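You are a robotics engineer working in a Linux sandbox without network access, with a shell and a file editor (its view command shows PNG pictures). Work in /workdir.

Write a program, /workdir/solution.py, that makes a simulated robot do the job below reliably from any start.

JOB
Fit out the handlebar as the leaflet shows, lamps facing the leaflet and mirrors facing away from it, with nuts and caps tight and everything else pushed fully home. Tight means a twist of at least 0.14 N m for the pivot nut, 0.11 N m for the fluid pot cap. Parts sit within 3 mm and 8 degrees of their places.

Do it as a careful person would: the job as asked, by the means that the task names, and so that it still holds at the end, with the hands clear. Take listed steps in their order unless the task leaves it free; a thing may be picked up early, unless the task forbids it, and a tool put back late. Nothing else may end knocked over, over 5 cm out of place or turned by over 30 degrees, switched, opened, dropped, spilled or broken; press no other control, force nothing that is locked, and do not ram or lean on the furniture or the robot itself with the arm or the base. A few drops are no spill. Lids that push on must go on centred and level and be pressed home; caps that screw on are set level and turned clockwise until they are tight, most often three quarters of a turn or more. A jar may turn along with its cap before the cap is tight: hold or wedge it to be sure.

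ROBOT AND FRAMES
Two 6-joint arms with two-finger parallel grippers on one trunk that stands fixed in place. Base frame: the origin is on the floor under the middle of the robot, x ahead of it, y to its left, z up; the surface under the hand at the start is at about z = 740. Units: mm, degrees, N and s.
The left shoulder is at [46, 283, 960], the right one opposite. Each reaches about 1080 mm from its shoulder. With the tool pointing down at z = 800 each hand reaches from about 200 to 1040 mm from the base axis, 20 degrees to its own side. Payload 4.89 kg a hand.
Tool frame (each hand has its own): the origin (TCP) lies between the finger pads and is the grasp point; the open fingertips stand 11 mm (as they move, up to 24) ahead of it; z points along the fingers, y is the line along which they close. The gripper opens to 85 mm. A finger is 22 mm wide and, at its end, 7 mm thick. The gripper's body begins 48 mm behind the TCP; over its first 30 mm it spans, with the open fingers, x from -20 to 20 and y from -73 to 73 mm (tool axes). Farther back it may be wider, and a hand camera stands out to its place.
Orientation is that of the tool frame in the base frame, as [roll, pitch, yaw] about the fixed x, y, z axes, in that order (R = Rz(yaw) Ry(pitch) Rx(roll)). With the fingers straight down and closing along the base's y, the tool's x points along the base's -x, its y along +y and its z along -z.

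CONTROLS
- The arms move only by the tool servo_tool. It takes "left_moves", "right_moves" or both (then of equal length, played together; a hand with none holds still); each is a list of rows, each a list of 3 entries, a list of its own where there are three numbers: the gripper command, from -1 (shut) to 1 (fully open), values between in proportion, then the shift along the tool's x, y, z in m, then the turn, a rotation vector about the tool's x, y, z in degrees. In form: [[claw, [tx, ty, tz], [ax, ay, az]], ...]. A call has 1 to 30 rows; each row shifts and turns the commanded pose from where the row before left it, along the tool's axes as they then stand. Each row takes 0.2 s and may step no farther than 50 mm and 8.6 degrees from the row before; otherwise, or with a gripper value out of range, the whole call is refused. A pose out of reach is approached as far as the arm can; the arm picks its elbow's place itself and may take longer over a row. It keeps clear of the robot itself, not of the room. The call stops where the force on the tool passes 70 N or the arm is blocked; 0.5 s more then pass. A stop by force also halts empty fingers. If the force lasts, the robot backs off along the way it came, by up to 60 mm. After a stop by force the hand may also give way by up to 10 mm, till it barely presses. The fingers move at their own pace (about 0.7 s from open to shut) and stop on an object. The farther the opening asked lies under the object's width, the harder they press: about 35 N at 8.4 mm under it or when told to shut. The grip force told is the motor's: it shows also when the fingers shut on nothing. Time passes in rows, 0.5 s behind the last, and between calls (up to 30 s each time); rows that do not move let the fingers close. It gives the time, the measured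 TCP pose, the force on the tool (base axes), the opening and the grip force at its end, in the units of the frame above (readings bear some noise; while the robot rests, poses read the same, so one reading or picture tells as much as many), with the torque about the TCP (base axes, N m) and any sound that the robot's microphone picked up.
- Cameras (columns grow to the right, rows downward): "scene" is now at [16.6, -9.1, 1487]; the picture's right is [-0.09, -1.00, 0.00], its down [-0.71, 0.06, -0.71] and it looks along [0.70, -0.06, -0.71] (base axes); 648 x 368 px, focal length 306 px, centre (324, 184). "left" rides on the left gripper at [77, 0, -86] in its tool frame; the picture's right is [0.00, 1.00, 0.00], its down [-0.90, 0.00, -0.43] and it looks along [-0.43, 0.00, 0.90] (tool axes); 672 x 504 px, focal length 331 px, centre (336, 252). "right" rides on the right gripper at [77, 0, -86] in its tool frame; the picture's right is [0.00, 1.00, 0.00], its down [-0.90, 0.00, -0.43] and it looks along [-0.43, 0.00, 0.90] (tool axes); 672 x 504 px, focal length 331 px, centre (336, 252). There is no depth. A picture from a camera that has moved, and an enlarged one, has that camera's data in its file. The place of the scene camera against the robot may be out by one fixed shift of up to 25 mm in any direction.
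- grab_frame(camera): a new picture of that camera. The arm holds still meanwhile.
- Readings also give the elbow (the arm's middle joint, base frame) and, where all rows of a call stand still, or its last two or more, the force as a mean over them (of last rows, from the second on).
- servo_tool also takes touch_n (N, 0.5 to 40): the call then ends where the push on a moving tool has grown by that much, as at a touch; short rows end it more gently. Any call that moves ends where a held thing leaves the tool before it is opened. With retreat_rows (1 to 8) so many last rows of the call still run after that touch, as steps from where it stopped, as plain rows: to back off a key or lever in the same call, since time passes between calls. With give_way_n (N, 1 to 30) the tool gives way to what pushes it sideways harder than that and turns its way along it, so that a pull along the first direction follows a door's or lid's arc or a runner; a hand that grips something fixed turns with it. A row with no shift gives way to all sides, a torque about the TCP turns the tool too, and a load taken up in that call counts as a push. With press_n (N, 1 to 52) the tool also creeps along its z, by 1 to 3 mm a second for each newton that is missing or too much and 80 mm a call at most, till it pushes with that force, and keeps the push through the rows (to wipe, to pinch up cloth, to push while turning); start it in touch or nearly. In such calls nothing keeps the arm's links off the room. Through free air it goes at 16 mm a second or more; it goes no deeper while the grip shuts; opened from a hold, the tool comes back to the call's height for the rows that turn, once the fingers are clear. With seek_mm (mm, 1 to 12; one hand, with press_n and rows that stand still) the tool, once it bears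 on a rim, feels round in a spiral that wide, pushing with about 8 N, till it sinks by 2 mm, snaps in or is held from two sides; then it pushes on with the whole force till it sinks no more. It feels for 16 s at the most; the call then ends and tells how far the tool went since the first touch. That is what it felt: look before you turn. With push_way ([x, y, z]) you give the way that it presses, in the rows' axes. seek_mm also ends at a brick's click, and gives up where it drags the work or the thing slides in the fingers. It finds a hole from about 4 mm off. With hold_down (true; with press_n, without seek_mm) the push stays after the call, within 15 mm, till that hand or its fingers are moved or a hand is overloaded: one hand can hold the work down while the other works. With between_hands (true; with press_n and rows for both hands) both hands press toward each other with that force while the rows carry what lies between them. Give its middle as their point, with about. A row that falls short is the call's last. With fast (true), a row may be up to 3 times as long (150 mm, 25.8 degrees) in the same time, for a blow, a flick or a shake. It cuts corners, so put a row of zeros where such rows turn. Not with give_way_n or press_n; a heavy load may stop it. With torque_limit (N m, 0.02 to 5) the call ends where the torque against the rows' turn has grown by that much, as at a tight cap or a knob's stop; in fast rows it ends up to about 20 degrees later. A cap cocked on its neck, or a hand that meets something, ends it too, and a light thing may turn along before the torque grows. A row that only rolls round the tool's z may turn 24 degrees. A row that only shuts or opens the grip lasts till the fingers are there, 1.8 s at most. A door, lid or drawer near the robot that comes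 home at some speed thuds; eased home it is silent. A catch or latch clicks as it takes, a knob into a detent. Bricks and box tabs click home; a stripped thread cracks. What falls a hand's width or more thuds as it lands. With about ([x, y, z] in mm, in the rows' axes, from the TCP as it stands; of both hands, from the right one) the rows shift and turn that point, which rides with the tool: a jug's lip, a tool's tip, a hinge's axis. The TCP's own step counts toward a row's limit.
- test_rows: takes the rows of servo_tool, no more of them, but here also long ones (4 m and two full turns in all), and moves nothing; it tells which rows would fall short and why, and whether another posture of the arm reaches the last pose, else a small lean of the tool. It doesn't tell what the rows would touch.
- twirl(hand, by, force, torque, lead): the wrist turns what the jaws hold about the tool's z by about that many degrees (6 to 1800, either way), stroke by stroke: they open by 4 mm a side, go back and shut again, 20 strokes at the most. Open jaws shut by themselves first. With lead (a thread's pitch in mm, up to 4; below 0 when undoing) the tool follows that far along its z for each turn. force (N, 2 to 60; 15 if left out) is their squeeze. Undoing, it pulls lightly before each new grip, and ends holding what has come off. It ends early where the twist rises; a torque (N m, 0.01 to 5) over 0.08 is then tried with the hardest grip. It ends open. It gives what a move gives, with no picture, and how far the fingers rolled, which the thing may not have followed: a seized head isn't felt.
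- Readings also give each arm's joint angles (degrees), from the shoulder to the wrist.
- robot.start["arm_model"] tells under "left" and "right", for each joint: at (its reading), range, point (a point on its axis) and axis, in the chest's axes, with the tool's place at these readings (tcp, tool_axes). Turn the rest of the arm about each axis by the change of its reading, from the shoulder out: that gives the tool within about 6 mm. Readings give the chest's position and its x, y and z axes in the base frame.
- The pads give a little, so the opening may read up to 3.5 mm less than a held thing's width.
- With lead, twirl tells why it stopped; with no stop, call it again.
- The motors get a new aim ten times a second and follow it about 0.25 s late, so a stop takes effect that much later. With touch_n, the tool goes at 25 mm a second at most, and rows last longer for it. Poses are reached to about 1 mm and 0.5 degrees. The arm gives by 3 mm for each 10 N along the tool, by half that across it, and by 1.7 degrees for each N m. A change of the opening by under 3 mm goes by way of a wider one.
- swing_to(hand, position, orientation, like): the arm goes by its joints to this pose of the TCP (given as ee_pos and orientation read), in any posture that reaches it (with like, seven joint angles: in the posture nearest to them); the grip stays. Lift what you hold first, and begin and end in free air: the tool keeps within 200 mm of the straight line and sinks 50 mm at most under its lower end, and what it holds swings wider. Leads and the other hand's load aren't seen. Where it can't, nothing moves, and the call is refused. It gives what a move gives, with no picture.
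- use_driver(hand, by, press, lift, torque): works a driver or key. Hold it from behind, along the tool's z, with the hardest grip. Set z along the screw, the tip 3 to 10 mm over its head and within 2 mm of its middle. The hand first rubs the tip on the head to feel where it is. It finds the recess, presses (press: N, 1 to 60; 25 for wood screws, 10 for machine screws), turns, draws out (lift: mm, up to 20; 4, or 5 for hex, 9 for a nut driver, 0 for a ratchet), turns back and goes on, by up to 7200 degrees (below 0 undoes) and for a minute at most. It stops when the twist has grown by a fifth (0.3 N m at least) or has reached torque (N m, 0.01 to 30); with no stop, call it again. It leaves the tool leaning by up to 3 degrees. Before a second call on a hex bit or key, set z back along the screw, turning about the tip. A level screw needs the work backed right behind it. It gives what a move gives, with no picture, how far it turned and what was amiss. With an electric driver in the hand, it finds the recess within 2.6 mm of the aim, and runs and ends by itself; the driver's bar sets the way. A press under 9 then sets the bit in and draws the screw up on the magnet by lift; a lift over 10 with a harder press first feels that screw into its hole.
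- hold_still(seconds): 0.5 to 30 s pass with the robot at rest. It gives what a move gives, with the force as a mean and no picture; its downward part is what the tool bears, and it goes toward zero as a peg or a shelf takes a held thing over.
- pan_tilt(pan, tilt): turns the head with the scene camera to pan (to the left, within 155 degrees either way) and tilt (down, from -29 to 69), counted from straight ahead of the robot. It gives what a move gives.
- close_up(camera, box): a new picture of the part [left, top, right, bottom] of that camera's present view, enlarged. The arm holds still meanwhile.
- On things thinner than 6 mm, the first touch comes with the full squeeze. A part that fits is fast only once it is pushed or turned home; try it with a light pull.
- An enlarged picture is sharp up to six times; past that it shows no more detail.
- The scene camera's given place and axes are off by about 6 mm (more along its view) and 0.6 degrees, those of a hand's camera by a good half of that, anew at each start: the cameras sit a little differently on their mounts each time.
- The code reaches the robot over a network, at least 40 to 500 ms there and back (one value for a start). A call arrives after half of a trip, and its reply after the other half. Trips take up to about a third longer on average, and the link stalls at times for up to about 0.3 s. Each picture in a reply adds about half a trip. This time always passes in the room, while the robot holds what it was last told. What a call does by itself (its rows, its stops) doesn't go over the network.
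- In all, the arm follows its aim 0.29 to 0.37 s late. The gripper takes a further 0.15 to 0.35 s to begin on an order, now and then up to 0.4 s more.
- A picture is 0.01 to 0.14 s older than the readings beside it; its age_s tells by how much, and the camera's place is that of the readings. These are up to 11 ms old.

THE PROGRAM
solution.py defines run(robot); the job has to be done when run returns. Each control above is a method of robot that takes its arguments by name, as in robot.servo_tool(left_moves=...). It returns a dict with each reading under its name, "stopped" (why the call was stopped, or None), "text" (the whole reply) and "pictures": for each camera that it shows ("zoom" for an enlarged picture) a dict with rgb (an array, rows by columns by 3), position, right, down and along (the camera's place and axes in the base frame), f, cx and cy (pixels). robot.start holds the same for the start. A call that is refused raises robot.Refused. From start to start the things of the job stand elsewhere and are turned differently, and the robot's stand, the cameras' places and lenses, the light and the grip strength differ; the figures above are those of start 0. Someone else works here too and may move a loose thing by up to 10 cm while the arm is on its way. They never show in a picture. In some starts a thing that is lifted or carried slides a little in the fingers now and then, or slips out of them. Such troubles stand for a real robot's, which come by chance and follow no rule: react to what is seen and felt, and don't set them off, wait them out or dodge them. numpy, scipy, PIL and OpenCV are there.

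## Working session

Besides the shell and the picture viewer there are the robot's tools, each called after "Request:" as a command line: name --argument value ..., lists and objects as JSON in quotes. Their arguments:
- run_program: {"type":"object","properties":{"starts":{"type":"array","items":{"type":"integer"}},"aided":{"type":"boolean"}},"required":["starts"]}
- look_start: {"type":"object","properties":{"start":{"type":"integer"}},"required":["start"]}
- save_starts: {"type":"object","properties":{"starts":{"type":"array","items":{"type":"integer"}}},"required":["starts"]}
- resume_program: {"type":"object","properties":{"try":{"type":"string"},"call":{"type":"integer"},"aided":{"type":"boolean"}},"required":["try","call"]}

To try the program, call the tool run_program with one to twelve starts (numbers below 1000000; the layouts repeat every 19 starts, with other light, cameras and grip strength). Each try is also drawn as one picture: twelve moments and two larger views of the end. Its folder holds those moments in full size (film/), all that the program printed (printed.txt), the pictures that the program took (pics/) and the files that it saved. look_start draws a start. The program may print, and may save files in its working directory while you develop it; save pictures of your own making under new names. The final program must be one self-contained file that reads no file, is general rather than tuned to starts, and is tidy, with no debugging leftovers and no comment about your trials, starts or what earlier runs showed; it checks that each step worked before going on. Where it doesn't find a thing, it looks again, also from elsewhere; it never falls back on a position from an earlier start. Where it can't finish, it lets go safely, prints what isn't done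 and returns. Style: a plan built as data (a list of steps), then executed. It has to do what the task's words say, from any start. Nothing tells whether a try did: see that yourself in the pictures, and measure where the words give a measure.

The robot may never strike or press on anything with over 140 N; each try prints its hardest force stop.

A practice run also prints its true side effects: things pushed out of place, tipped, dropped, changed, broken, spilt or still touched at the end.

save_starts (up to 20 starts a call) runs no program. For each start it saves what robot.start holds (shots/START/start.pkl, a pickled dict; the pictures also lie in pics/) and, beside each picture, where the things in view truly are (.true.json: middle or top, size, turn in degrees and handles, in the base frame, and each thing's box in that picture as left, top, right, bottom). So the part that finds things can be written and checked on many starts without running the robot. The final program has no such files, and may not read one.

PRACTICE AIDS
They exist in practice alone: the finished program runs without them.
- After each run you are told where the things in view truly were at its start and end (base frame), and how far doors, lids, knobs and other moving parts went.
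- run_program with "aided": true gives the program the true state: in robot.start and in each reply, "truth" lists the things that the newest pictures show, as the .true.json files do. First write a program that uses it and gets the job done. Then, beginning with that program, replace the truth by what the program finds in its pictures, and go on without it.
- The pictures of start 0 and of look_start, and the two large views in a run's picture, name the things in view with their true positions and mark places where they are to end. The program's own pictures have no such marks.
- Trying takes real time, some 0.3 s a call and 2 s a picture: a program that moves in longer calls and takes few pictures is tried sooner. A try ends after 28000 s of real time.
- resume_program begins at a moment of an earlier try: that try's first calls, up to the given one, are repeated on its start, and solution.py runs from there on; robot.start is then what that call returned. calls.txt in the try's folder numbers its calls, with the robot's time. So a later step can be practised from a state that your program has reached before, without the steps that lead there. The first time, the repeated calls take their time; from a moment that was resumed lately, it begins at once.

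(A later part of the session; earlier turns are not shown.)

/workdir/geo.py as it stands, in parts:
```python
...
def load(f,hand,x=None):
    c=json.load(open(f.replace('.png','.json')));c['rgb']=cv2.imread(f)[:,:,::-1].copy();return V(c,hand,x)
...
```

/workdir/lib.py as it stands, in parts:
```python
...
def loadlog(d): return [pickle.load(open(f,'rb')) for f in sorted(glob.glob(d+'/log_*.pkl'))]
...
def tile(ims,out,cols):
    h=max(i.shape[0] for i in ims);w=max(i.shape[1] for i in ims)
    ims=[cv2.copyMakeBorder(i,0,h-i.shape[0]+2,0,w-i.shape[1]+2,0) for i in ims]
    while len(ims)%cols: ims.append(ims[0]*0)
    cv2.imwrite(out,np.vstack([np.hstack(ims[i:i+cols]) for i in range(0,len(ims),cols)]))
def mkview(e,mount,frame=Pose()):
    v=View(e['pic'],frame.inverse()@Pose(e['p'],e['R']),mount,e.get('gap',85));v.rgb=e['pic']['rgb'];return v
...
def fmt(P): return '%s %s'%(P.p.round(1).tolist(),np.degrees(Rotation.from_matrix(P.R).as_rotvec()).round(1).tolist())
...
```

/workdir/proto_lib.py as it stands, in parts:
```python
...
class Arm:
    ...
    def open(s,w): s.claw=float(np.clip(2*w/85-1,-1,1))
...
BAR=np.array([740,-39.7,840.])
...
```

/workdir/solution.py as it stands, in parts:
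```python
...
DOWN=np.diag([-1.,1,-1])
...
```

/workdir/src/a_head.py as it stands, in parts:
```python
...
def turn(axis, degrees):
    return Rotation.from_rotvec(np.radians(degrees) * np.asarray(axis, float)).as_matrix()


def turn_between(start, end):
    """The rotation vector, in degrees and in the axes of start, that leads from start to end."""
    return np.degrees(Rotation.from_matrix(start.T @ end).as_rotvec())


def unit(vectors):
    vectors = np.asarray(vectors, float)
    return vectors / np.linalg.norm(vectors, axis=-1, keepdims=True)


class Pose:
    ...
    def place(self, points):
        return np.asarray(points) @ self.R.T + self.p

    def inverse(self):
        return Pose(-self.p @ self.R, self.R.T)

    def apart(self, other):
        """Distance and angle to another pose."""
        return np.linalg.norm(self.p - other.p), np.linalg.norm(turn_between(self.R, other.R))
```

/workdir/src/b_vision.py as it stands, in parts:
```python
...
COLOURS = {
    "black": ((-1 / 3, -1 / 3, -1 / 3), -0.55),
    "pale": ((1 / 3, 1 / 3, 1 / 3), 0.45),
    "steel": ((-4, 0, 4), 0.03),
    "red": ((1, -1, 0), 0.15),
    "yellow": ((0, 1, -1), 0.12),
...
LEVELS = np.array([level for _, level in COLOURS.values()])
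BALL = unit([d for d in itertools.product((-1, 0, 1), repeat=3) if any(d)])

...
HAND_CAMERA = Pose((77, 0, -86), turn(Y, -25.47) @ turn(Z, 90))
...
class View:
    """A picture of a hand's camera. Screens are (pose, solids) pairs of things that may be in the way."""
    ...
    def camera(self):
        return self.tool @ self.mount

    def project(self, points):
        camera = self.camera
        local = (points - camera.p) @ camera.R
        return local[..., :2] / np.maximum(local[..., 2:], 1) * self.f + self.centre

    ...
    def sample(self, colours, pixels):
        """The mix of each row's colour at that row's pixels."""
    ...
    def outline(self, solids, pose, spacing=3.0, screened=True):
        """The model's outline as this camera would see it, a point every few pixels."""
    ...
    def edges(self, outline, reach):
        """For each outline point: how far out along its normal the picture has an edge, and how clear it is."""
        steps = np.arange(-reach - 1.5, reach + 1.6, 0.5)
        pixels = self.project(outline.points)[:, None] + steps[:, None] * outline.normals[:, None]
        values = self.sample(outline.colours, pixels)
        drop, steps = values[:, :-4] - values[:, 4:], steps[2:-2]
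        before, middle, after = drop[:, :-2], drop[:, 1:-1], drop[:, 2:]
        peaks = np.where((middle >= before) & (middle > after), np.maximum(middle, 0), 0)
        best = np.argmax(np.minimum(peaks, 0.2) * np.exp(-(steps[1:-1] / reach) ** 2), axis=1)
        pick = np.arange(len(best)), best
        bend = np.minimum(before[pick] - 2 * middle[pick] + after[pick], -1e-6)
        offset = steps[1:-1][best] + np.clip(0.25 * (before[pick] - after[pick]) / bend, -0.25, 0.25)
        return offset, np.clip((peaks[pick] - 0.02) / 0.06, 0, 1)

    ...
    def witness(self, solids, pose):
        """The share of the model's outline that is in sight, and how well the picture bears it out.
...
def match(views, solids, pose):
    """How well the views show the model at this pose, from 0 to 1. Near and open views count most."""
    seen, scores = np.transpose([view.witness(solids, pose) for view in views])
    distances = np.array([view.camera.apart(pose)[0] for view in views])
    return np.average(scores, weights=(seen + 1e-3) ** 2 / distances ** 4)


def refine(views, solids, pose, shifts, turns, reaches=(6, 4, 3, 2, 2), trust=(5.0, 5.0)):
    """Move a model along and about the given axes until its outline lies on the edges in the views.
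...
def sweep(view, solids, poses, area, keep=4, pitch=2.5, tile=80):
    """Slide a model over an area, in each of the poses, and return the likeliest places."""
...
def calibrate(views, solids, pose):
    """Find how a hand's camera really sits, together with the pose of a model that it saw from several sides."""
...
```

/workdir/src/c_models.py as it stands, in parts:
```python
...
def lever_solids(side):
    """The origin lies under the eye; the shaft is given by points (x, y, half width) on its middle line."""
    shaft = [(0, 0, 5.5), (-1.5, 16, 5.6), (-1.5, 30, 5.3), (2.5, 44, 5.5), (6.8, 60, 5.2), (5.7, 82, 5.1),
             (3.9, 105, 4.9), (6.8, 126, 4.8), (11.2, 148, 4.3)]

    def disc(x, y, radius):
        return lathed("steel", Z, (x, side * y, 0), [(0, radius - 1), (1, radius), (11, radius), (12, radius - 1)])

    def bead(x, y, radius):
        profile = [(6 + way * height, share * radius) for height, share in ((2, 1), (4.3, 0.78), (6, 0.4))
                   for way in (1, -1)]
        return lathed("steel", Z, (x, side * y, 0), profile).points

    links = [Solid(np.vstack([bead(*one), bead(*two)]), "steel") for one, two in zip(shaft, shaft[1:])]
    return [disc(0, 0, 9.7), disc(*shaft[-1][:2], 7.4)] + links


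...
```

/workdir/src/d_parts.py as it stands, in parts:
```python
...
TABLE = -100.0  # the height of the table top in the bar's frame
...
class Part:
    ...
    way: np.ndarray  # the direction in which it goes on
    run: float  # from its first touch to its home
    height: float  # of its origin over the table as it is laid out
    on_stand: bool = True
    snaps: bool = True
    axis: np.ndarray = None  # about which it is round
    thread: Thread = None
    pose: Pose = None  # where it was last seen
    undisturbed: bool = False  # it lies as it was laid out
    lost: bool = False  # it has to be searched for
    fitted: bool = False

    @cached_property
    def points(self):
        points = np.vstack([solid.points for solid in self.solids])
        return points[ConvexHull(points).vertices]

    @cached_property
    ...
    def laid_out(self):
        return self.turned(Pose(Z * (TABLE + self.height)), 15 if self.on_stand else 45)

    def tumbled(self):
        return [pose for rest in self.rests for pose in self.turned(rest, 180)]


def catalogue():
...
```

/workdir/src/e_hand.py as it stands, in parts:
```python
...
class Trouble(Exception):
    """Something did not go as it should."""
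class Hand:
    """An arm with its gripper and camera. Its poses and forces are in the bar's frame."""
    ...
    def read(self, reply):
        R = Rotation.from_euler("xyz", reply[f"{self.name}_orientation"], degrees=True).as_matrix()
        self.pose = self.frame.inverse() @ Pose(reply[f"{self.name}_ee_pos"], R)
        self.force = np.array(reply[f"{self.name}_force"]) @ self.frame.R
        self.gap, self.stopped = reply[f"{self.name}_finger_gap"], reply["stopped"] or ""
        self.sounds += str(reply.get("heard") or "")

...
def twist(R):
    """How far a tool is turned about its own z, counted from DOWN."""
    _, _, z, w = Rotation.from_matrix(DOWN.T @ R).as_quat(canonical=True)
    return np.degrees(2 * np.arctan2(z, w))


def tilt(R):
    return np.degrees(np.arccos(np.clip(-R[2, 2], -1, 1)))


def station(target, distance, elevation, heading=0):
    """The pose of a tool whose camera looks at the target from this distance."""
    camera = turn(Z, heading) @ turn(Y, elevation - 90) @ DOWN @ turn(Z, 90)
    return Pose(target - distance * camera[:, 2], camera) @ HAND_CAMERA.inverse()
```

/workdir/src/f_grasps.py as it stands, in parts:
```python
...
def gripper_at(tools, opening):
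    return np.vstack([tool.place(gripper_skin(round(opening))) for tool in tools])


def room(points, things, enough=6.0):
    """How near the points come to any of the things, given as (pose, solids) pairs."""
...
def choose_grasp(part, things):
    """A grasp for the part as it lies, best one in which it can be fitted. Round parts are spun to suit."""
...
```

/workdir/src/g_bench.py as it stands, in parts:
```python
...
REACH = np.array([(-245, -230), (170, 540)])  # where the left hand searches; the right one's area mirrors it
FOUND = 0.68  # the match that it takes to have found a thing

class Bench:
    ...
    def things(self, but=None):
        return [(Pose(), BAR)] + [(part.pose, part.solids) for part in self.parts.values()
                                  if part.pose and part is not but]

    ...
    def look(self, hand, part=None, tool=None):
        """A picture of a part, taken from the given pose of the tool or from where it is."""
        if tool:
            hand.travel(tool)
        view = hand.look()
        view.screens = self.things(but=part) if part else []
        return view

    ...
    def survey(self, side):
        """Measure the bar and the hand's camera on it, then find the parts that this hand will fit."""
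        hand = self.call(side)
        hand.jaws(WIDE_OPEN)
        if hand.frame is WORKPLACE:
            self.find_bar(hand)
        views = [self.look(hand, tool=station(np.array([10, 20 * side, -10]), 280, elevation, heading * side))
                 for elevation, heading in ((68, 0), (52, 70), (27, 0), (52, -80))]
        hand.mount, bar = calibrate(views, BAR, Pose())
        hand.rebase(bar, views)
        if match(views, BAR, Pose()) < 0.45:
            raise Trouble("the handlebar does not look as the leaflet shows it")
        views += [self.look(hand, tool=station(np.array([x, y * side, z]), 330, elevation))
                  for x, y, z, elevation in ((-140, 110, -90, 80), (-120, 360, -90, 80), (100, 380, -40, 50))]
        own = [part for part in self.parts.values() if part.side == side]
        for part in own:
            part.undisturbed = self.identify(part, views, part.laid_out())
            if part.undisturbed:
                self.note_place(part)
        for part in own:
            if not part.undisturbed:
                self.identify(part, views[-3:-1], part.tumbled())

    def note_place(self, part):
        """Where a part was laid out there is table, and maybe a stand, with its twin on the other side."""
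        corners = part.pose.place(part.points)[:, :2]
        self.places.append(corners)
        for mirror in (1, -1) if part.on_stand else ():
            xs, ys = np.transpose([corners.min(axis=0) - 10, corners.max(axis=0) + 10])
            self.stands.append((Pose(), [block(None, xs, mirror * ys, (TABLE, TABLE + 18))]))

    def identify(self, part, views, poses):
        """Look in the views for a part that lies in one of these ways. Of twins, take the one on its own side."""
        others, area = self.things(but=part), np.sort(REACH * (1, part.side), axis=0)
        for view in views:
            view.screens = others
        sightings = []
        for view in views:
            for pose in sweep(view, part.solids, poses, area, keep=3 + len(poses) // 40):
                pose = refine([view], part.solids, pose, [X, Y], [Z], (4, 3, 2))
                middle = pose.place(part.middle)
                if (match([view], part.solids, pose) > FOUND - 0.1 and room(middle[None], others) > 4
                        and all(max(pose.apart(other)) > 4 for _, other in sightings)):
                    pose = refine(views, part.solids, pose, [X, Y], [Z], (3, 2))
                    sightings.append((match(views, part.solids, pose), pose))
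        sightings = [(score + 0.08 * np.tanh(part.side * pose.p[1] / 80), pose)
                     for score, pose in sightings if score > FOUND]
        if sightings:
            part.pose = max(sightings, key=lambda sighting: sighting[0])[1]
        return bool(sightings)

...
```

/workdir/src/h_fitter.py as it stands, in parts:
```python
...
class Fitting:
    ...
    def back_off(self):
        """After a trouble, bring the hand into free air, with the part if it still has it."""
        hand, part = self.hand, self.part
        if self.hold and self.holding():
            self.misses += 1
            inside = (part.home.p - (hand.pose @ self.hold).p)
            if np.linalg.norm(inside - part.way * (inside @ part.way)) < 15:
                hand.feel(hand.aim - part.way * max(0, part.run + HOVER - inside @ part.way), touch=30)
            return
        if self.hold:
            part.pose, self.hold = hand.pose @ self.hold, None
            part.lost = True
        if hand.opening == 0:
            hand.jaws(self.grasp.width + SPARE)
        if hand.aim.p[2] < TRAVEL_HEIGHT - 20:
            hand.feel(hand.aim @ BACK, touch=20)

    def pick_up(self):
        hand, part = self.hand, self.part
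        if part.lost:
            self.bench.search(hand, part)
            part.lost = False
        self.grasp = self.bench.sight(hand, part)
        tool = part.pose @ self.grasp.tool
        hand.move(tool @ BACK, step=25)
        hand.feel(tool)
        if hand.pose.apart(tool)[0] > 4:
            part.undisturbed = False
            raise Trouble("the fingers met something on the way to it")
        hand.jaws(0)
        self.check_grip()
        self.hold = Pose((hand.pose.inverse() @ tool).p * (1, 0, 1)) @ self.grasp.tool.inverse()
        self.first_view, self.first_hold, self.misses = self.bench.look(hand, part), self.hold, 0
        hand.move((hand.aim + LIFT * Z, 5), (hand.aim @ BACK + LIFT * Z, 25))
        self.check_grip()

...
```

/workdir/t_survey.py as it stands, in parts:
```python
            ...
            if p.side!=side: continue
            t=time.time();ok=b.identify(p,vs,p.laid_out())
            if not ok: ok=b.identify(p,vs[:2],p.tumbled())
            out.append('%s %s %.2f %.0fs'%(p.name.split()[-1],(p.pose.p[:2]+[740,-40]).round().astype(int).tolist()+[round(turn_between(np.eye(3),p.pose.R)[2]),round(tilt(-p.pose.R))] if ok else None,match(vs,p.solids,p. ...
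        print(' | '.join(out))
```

View /tmp/a.png

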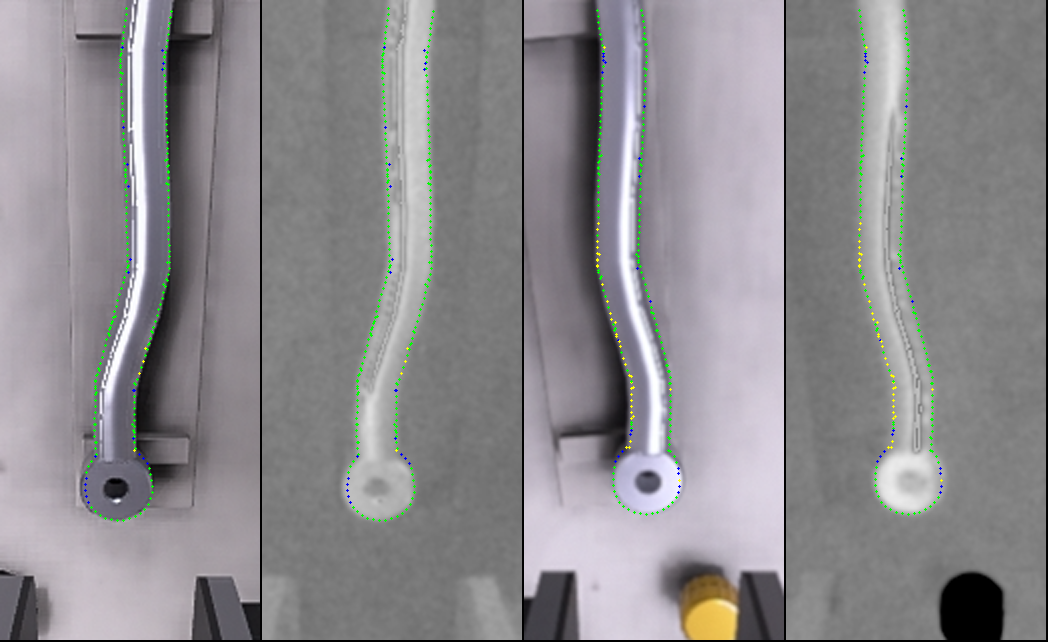

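```bash
cd /workdir; sed -i 's/disc(0, 0, 9.7)/disc(0, 0, 10.3)/' src/c_models.py; python3 - <<'E'
s=open('src/g_bench.py').read()
a=s.index('        own = [part for part');b=s.index('    def note_place')
s=s[:a]+'''        for part in self.parts.values():
            if part.side == side:
                part.pose = self.identify(part, views, part.laid_out())
                part.lost = not part.pose
                if part.pose:
                    self.note_place(part)
        for part in self.parts.values():
            if part.side == side and part.lost:
                part.pose = self.identify(part, views[-3:-1], part.tumbled())

'''+s[b:]
a=s.index('    def identify')
s=s[:a]+'''    def identify(self, part, views, poses, near=None):
        """Where the views show a part lying in one of these ways, if at all. Of twins, the one on its own side."""
        others = self.things(but=part)
        area = np.sort(REACH * (1, part.side), axis=0) if near is None else near[:2] + [[-100], [100]]
        for view in views:
            view.screens = others
        sightings = []
        for view in views:
            for pose in sweep(view, part.solids, poses, area, keep=3 + len(poses) // 30):
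                pose = refine([view], part.solids, pose, [X, Y], [Z], (4, 3, 2))
                if (match([view], part.solids, pose) > FOUND - 0.1 and room(pose.place([part.middle]), others) > 4
                        and all(max(pose.apart(other)) > 4 for _, other in sightings)):
                    pose = refine(views, part.solids, pose, [X, Y], [Z], (3, 2))
                    sightings.append((match(views, part.solids, pose), pose))
        sightings = [(score + 0.06 * np.tanh(part.side * pose.p[1] / 80), pose)
                     for score, pose in sightings if score > FOUND]
        return max(sightings, key=lambda sighting: sighting[0])[1] if sightings else None

    def search(self, hand, part):
        """Look for a part where it was last, then from one place after another, and confirm it from aside.

        Returns the views that show it.
        """
        last = part.pose.place(part.middle) if part.pose else np.array([-140, 110 * part.side, TABLE])
        spots = [np.array([x, y * part.side, TABLE + 10]) for x in (-140, 70) for y in (-90, 130, 370)]
        spots = [np.append(last[:2], TABLE + 10)] + sorted(spots, key=lambda spot: np.linalg.norm(spot - last))
        tools = [station(spot, 350, 80) for spot in spots]
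        tools += [station(np.array([20, y * part.side, TABLE]), 400, 45) for y in (0, 300)]
        part.pose, hand.opening, poses = None, WIDE_OPEN, part.laid_out() + part.tumbled()
        for tool in filter(self.clear, tools):
            views = [self.look(hand, part, tool)]
            guess = self.identify(part, views, poses)
            if guess:
                middle = guess.place(part.middle)
                asides = [station(middle, 380, 58, heading * part.side) for heading in (-45, 45, 0)]
                views += [self.look(hand, part, aside) for aside in list(filter(self.clear, asides))[:2]]
                part.pose = self.identify(part, views, poses, middle)
            if part.pose:
                part.lost = False
                return views
        raise Trouble("it is not to be seen")

    def clear(self, tool):
        return room(gripper_at([tool], WIDE_OPEN), self.things(), 20) >= 20

    def sight(self, hand, part):
        """Go over a part and measure how it lies. Returns the grasp to take it with."""
        views = []
        for _ in range(5):
            if part.lost:
                views = self.search(hand, part)
                part.pose = refine(views, part.solids, part.pose, [X, Y, Z], [X, Y, Z], (4, 3, 2, 2))
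            grasp = choose_grasp(part, self.things(but=part))
            hand.opening = grasp.width + SPARE
            close = self.look(hand, part, part.pose @ grasp.tool @ LOOK)
            pose = refine(views + [close], part.solids, part.pose, *([[X, Y, Z]] * 2 if views else ([X, Y], [Z])))
            part.lost = match([close], part.solids, pose) < FOUND - 0.1
            if not part.lost:
                distance, angle = pose.apart(part.pose)
                part.pose = pose
                if distance < 5 and angle < 8:
                    return grasp
        raise Trouble("its place cannot be made out")

'''
s=s.replace("FOUND = 0.68","FOUND = 0.65")
open('src/g_bench.py','w').write(s)
s=open('src/d_parts.py').read()
s=s.replace("    undisturbed: bool = False  # it lies as it was laid out\n","")
open('src/d_parts.py','w').write(s)
s=open('src/h_fitter.py').read()
s=s.replace('''        if part.lost:
            self.bench.search(hand, part)
            part.lost = False
''','').replace("            part.undisturbed = False\n","            part.lost = True\n")
open('src/h_fitter.py','w').write(s)
s=open('t_survey.py').read()
s=s.replace("ok=b.identify(p,vs,p.laid_out())","p.pose=ok=b.identify(p,vs,p.laid_out())").replace("if not ok: ok=b.identify","if not ok: p.pose=ok=b.identify")
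s=s.replace("            out.append(","            if ok and match(vs,p.solids,p.pose)>.8 and 'lever' not in p.name: continue\n            out.append(")
open('t_survey.py','w').write(s)
E
(timeout 400 python3 -u t_survey.py 0 5 10 > /tmp/o1 2>&1 &) ; timeout 400 python3 -u t_survey.py 8 12 17; sleep 35; cat /tmp/o1
```

```text
start 8
[0.91, 0.21, 0.11, 0.13] 7 [40.1, -40.3, 0.9] [0.0, 0.0, 0.3] 0.83 8
pod [640, 8, -1, 0] 0.77 2s | lever [655, -159, 0, 180] 0.39 21s | mirror [845, 340, 1, 0] 0.70 1s
[0.87, 0.87, 0.13, 0.19] 6 [40.0, -40.0, 2.0] [0.0, 0.0, 0.0] 0.81 7
lever [659, 80, 0, 180] 0.44 36s
start 12
[0.89, 0.23, 0.16, 0.16] 6 [40.0, -40.0, -0.2] [0.0, 0.0, 0.2] 0.82 7
weight [581, 371, 2, 0] 0.73 1s | lever [653, 74, -2, 0] 0.69 3s | mirror [846, 340, 1, 0] 0.72 1s
[0.88, 0.27, 0.2, 0.14] 7 [40.0, -40.1, 0.8] [0.0, 0.0, 0.0] 0.83 7
lever [653, -153, -6, 0] 0.73 3s
start 17
[0.91, 0.22, 0.16, 0.23] 6 [40.0, -40.2, 0.6] [0.0, 0.0, 0.1] 0.84 7
weight [581, 371, 1, 0] 0.76 1s | lever [656, -160, 0, 180] 0.38 38s
[0.88, 0.23, 0.2, 0.18] 7 [39.9, -40.1, -0.8] [0.0, 0.0, -0.0] 0.81 8
lever [652, -154, -4, 0] 0.73 4s
start 0
[0.91, 0.24, 0.17, 0.26] 7 [39.8, -40.2, 0.9] [0.0, 0.0, 0.2] 0.84 8
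weight [582, 372, 1, 0] 0.79 1s | lever [660, 76, -1, 0] 0.45 34s
[0.87, 0.19, 0.13, 0.17] 6 [40.1, -40.2, -0.4] [0.0, 0.0, 0.1] 0.82 7
display [657, -378, 0, 0] 0.78 4s | weight [579, -450, 1, 0] 0.80 1s | lever [652, -155, -4, 0] 0.72 4s | mirror [844, -420, 0, 0] 0.75 2s
start 5
[0.89, 0.21, 0.19, 0.16] 6 [39.8, -39.9, 0.0] [0.0, 0.0, -0.3] 0.85 7
weight [578, 369, -2, 0] 0.74 1s | lever [655, 74, 0, 0] 0.66 3s
[0.86, 0.24, 0.19, 0.13] 7 [39.8, -40.2, 0.9] [0.0, 0.0, 0.2] 0.82 7
display [657, -378, 0, 0] 0.79 4s | lever [657, -155, -6, 0] 0.74 3s
start 10
[0.88, 0.16, 0.24, 0.14] 6 [39.9, -39.9, 1.4] [0.0, 0.0, -0.1] 0.85 7
weight [580, 370, -1, 0] 0.79 1s | lever [656, 75, 0, 0] 0.74 3s
[0.86, 0.18, 0.14, 0.13] 7 [39.9, -40.2, 0.3] [0.0, 0.0, 0.2] 0.81 7
lever [636, -164, -4, 90] 0.68 35s | mirror [843, -420, 0, 0] 0.77 2s
```

```bash
cd /workdir; cat > cache11.py <<'E'
from lib import *
def views11(st,hand):
    import os
    f='data/cal11.pkl';C=pickle.load(open(f,'rb')) if os.path.exists(f) else {}
    L=[e for e in loadlog(f'runs/011_start{st}') if e['hand']==hand];vs=[mkview(e,HAND_CAMERA,Pose((740,-40,840))) for e in L]
    if (st,hand) not in C:
        m,bar=calibrate(vs[2:6],BAR,Pose());C[st,hand]=(m.p,m.R,bar.p,bar.R);pickle.dump(C,open(f,'wb'))
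    m,bar=Pose(*C[st,hand][:2]),Pose(*C[st,hand][2:])
    for v in vs: v.mount=m;v.tool=bar.inverse()@v.tool;v.screens=[(Pose(),BAR)]
    return vs
E
cat > /tmp/t.py <<'E'
from cache11 import *
P=catalogue();ims=[]
def ov(v,S,pose,label):
    o=v.outline(S,pose);off,cl=v.edges(o,3);uv=v.project(o.points)
    inside=uv[:,None]-np.array([[1.5],[3.0]])*o.normals[:,None];ti=v.sample(o.colours,inside).max(1)>LEVELS[o.colours]
    c=(uv.max(0)+uv.min(0))/2;s=2.4;M=np.array([[s,0,250-.5-s*(c[0]-.5)],[0,s,50-.5-s*(c[1]-.5)]]);out=[]
    for base in (v.rgb[:,:,::-1].copy(),cv2.cvtColor(np.clip(128+v.mixes[2]*250,0,255).astype(np.uint8),8)):
        im=cv2.warpAffine(base,M,(500,100),flags=cv2.INTER_CUBIC);out.append(im)
    for q,k,t,f in zip((uv-c)*s+[250,50],cl,ti,off): cv2.circle(im,(int(q[0]),int(q[1])),1,(0,0,255) if not t else (0,255,255) if k<.6 else (255,0,0) if abs(f)>1.5 else (0,255,0),-1)
    cv2.putText(im,label+' %.2f %.2f'%v.witness(S,pose),(3,12),0,.45,(255,0,255));return out
for st,hand in ((0,'left'),(8,'left'),(8,'right'),(17,'left'),(5,'left')):
    vs=views11(st,hand);p=P[hand+' lever'];q=Pose((-84,115,-91)) if hand=='left' else Pose((-87,-115,-91),turn(Z,-2))
    q=refine(vs,p.solids,q,[X,Y],[Z]);print(st,hand,fmt(q),round(match(vs,p.solids,q),2),[(round(a,1),float(round(b,2)),round(v.camera.apart(q)[0])) for v in vs for a,b in [v.witness(p.solids,q)]])
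    if st in (8,17): ims+=ov(vs[0],p.solids,q,f'{st}{hand}')+ov(vs[1],p.solids,q,f'{st}{hand}')
tile(ims,'/tmp/a.png',2)
E
timeout 550 python3 /tmp/t.py
```

```text
0 left [-84.1, 116.2, -91.0] [0.0, 0.0, -0.9] 0.69 [(1.0, 0.64, 418), (0.8, 0.88, 349), (1.0, 0.6, 292), (0.5, 0.63, 333), (1.0, 0.79, 319), (0.5, 0.74, 361), (0.8, 0.5, 400)]
8 left [-83.8, 115.2, -91.0] [0.0, 0.0, -0.6] 0.61 [(1.0, 0.46, 415), (0.8, 0.49, 337), (1.0, 0.54, 279), (0.5, 0.6, 324), (1.0, 0.79, 306), (0.6, 0.79, 348), (0.4, 0.58, 399)]
8 right [-87.6, -115.2, -91.0] [0.0, 0.0, -4.0] 0.7 [(1.0, 0.57, 426), (0.9, 0.54, 352), (1.0, 0.64, 292), (0.6, 0.72, 339), (1.0, 0.88, 320), (0.7, 0.89, 365), (0.6, 0.67, 408)]
17 left [-83.6, 115.1, -91.0] [0.0, 0.0, -0.5] 0.67 [(1.0, 0.53, 422), (0.8, 0.58, 347), (1.0, 0.59, 289), (0.6, 0.74, 333), (1.0, 0.86, 315), (0.6, 0.8, 358), (0.7, 0.6, 407)]
5 left [-84.9, 115.3, -91.0] [0.0, 0.0, -0.6] 0.7 [(0.9, 0.72, 424), (0.8, 0.93, 351), (1.0, 0.57, 292), (0.5, 0.66, 337), (1.0, 0.85, 318), (0.5, 0.8, 362), (0.8, 0.37, 411)]
```

View /tmp/a.png

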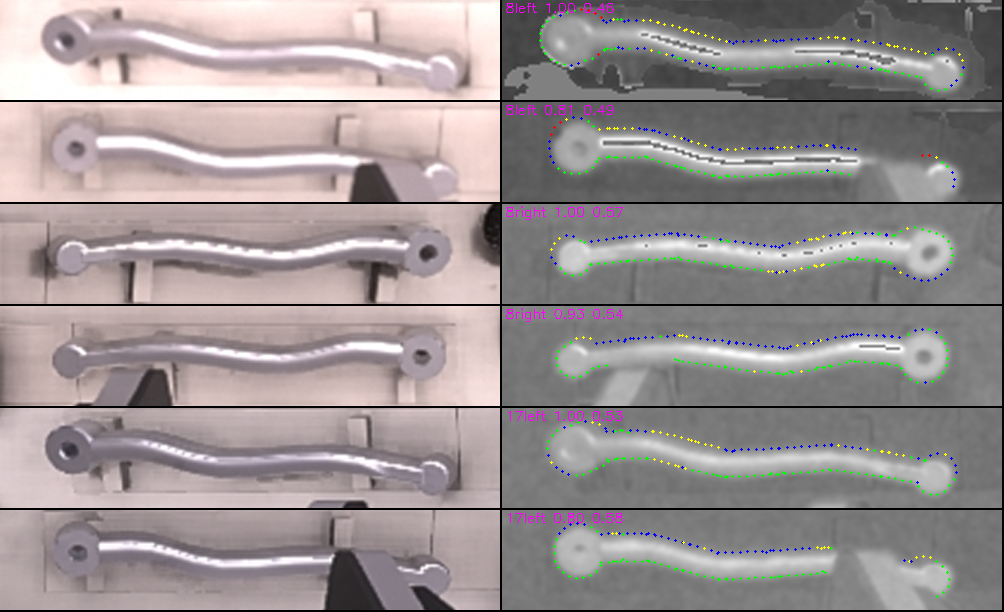

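```bash
cd /workdir; python3 - <<'E'
s=open('src/b_vision.py').read()
s=s.replace('''        drop, steps = values[:, :-4] - values[:, 4:], steps[2:-2]
''','''        drop, steps = values[:, :-4] - values[:, 4:], steps[2:-2]
        shiny = outline.colours == STEEL  # it may be lighter or darker than what lies beside it
        light = self.sample(np.full(shiny.sum(), PALE), pixels[shiny])
        drop[shiny] += GLINT * abs(light[:, :-4] - light[:, 4:])
''')
s=s.replace('''BALL = unit(''','''PALE, STEEL = (list(COLOURS).index(colour) for colour in ("pale", "steel"))
GLINT = 0.5
BALL = unit(''')
open('src/b_vision.py','w').write(s)
E
cat > /tmp/t.py <<'E'
from cache11 import *
import lib
P=catalogue()
VS=[(st,hand,views11(st,hand)) for st in (0,5,8,10,12,17) for hand in ('left','right') if (st,hand)!=(10,'right')]
for g in (0,0.3,0.6,1.0):
  lib.GLINT=g;out=[];pp=[];fp=[];sv=[]
  for st,hand,vs in VS:
    p=P[hand+' lever'];q=Pose((-84,115,-91)) if hand=='left' else Pose((-87,-115,-91),turn(Z,-4))
    q=refine(vs,p.solids,q,[X,Y],[Z]);out.append(match(vs,p.solids,q))
    fp.append(max(match(vs,p.solids,refine(vs,p.solids,q+d,[X,Y],[Z],(3,2))) for d in ((0,25,0),(-60,0,0),(12,0,0))))
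    for i in (0,1,4):
        r=refine([vs[i]],p.solids,q,[X,Y],[Z]);sv.append([*(r.p-q.p)[:2],turn_between(q.R,r.R)[2]])
    if hand=='left': pp.append([*q.p[:2],turn_between(np.eye(3),q.R)[2]])
  print(g,np.round(out,2),'false',round(max(fp),2),np.mean(pp,0).round(1),np.std(pp,0).round(2),np.std(sv,0).round(2))
E
timeout 570 python3 /tmp/t.py
```

```text
0 [0.69 0.71 0.7  0.74 0.61 0.7  0.74 0.7  0.74 0.67 0.75] false 0.27 [-84.6 115.1  -0.8] [1.14 0.82 0.47] [0.72 1.13 0.39]
0.3 [0.79 0.8  0.78 0.84 0.64 0.75 0.83 0.75 0.82 0.75 0.8 ] false 0.33 [-84.3 114.9  -0.7] [1.06 0.73 0.45] [0.75 0.84 0.62]
0.6 [0.84 0.83 0.82 0.88 0.73 0.85 0.85 0.77 0.81 0.82 0.86] false 0.37 [-84.3 115.   -0.7] [1.01 0.8  0.41] [0.7  0.86 0.78]
1.0 [0.86 0.86 0.84 0.91 0.77 0.89 0.86 0.8  0.75 0.84 0.89] false 0.39 [-84.2 115.   -0.6] [1.   0.81 0.42] [0.73 0.67 0.64]
```

```bash
cd /workdir; python3 - <<'E'
s=open('src/b_vision.py').read()
s=s.replace("GLINT = 0.5\n","").replace("GLINT * abs","abs")
open('src/b_vision.py','w').write(s)
s=open('src/g_bench.py').read()
s=s.replace('''        for part in self.parts.values():
            if part.side == side and part.lost:
                part.pose = self.identify(part, views[-3:-1], part.tumbled())
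''','')
open('src/g_bench.py','w').write(s)
E
cat > dev.py <<'E'


# ================================================================ development hooks
import pickle, sys, time
DEV = dict(n=0, t=0, part=None, fit=None, t0=time.time())
TRUE = {'pod': 'switch pod', 'grip': 'ribbed grip', 'weight': 'weight', 'lever': 'lever', 'nut': 'nut', 'cap': 'cap', 'key': 'key',
        'display': 'display', 'indicator': 'indicator', 'headlamp': 'headl', 'mirror': 'mirror'}
def _f(P): return '%s %s' % (P.p.round(1).tolist(), np.degrees(Rotation.from_matrix(P.R).as_rotvec()).round(1).tolist()) if P else None
def say(*a): print('%4d' % DEV['t'], *a)
_read = Hand.read
def read(self, reply):
    DEV['t'] = reply['time']; _read(self, reply)
    if reply.get('heard'): say('   heard', reply['heard'])
    if self.stopped and 'changed by as much' not in self.stopped and 'sank and bears' not in self.stopped: say('   STOP', self.stopped, _f(self.pose), self.gap)
Hand.read = read
def look(self):
    g = self.robot.grab_frame(camera=self.name); pic = g['pictures'][self.name]
    fr = sys._getframe(1); fr = fr.f_back if fr.f_code.co_name == 'look' else fr
    tag = fr.f_code.co_name; F = DEV['fit']; DEV['n'] += 1
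    pp = lambda P: (P.p, P.R) if P else None
    truth = []
    if F:
        est = (self.pose @ F.hold) if F.hold else F.part.pose
        mid = self.frame.place(est.place((F.part.points.max(0) + F.part.points.min(0)) / 2)) if est else np.zeros(3)
        truth = [t for t in g.get('truth', []) if TRUE[F.part.name.split()[-1]] in t['name']]
        for t in sorted(truth, key=lambda t: np.linalg.norm(t['centre'] - mid))[:1]:
            say('   #%d %s true' % (DEV['n'], tag), t['centre'], t['yaw'], t['tilt'], 'minus est', (t['centre'] - mid).round(1).tolist() if tag != 'let_go' else '')
    pickle.dump(dict(hand=self.name, tag=tag, part=F.part.name if F else None, t=DEV['t'], tool=pp(self.pose), mount=pp(self.mount), frame=pp(self.frame), gap=self.gap,
                     hold=pp(F.hold) if F else None, truth=g.get('truth'), poses={n: pp(p.pose) for n, p in DEV['bench'].parts.items()},
                     jpg=cv2.imencode('.jpg', pic['rgb'][:, :, ::-1], [cv2.IMWRITE_JPEG_QUALITY, 97, cv2.IMWRITE_JPEG_SAMPLING_FACTOR, cv2.IMWRITE_JPEG_SAMPLING_FACTOR_444])[1],
                     pic={k: pic[k] for k in ('f', 'cx', 'cy')}), open('log_%03d.pkl' % DEV['n'], 'wb'))
    return View(pic, self.pose, self.mount, self.gap)
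Hand.look = look
def wrap(cls, name, before=None, after=None):
    f = getattr(cls, name)
    def g(*a, **k):
        if before: before(*a, **k)
        r = f(*a, **k)
        if after: after(r, *a, **k)
        return r
    setattr(cls, name, g)
def _state(tag):
    def f(r, h, *a, **k):
        F = DEV['fit']
        if F and F.hold and F.part.home.apart(h.pose @ F.hold)[0] < F.part.run + 15:
            say('  ', tag if 'seek_mm' not in k else 'seek', ((h.pose @ F.hold).p - F.part.home.p).round(1).tolist(), 'F', h.force.round().astype(int).tolist(), 'gap', h.gap, 'S' if h.stopped else '')
    return f
wrap(Hand, 'feel', after=_state('feel')); wrap(Hand, 'press', after=_state('press'))
wrap(Hand, 'twirl', after=lambda r, h, *a: say('   twirl', r, _f(h.pose), h.gap))
wrap(Bench, '__init__', after=lambda r, b, *a: DEV.update(bench=b))
wrap(Bench, 'survey', after=lambda r, b, s: say('survey', _f(b.hands[s].frame), 'mount', _f(HAND_CAMERA.inverse() @ b.hands[s].mount), 'lost', [p.name for p in b.parts.values() if p.lost], 'real %d' % (time.time() - DEV['t0'])))
wrap(Bench, 'search', before=lambda b, h, p: say('   SEARCH', p.name), after=lambda r, b, h, p: say('   found', _f(p.pose), 'match %.2f' % match(r, p.solids, p.pose)))
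wrap(Bench, 'sight', after=lambda g, b, h, p: say('   sighted', _f(p.pose), 'grasp cost', g.cost, 'tilt %d twist %d' % (tilt((p.pose @ g.tool).R), twist((p.pose @ g.tool).R))))
wrap(Fitting, 'run', before=lambda F: (DEV.update(fit=F), say(F.part.name.upper(), 'real %d' % (time.time() - DEV['t0']))))
wrap(Fitting, 'lay_down', before=lambda F: say('   LAY DOWN'), after=lambda r, F: say('   laid', _f(F.part.pose)))
wrap(Fitting, 'pick_up', after=lambda r, F: say('   picked gap', F.hand.gap))
E
cat > build.sh <<'E'
#!/bin/bash
cd /workdir
if [ "$1" = dev ]; then cat src/*.py dev.py $2 > solution.py; else cat src/*.py > solution.py; fi
python3 -c "import ast;ast.parse(open('solution.py').read())" && wc -l solution.py
E
chmod +x build.sh; ./build.sh dev; python3 -m pyflakes solution.py 2>/dev/null | head; cat >> lib.py <<'E'
def loadrun(d):
    out=[]
    for f in sorted(glob.glob(d+'/log_*.pkl')):
        e=pickle.load(open(f,'rb'));e['n']=int(f[-7:-4])
        for k in ('tool','mount','frame','hold'): e[k]=Pose(*e[k]) if e[k] else None
        e['poses']={n:Pose(*p) if p else None for n,p in e['poses'].items()};out.append(e)
    return out
CAT=catalogue()
def rgb_of(e): return cv2.imdecode(e['jpg'],1)[:,:,::-1].copy()
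def view_of(e,screens=True):
    rgb=rgb_of(e);v=View({**e['pic'],'rgb':rgb},e['tool'],e['mount'],e['gap']);v.rgb=rgb
    if screens: v.screens=[(Pose(),BAR)]+[(p,CAT[n].solids) for n,p in e['poses'].items() if p and n!=e['part']]
    return v
E
timeout 200 python3 t_grasp.py 12 8 | tail -20
```

```text
1322 solution.py
start 12
left nut          cost  30 tilt 30 twist  -15 room 14.7 fit False home room 7.6 own 3.2 rests 3  3.5s
start 8
left switch pod   cost   0 tilt  0 twist   91 room 5.6 fit True home room 8.8 own 2.6 rests 8  0.1s
right nut         cost   0 tilt  0 twist  -15 room 1.3 fit True home room 7.6 own 3.2 rests 3  0.3s
```

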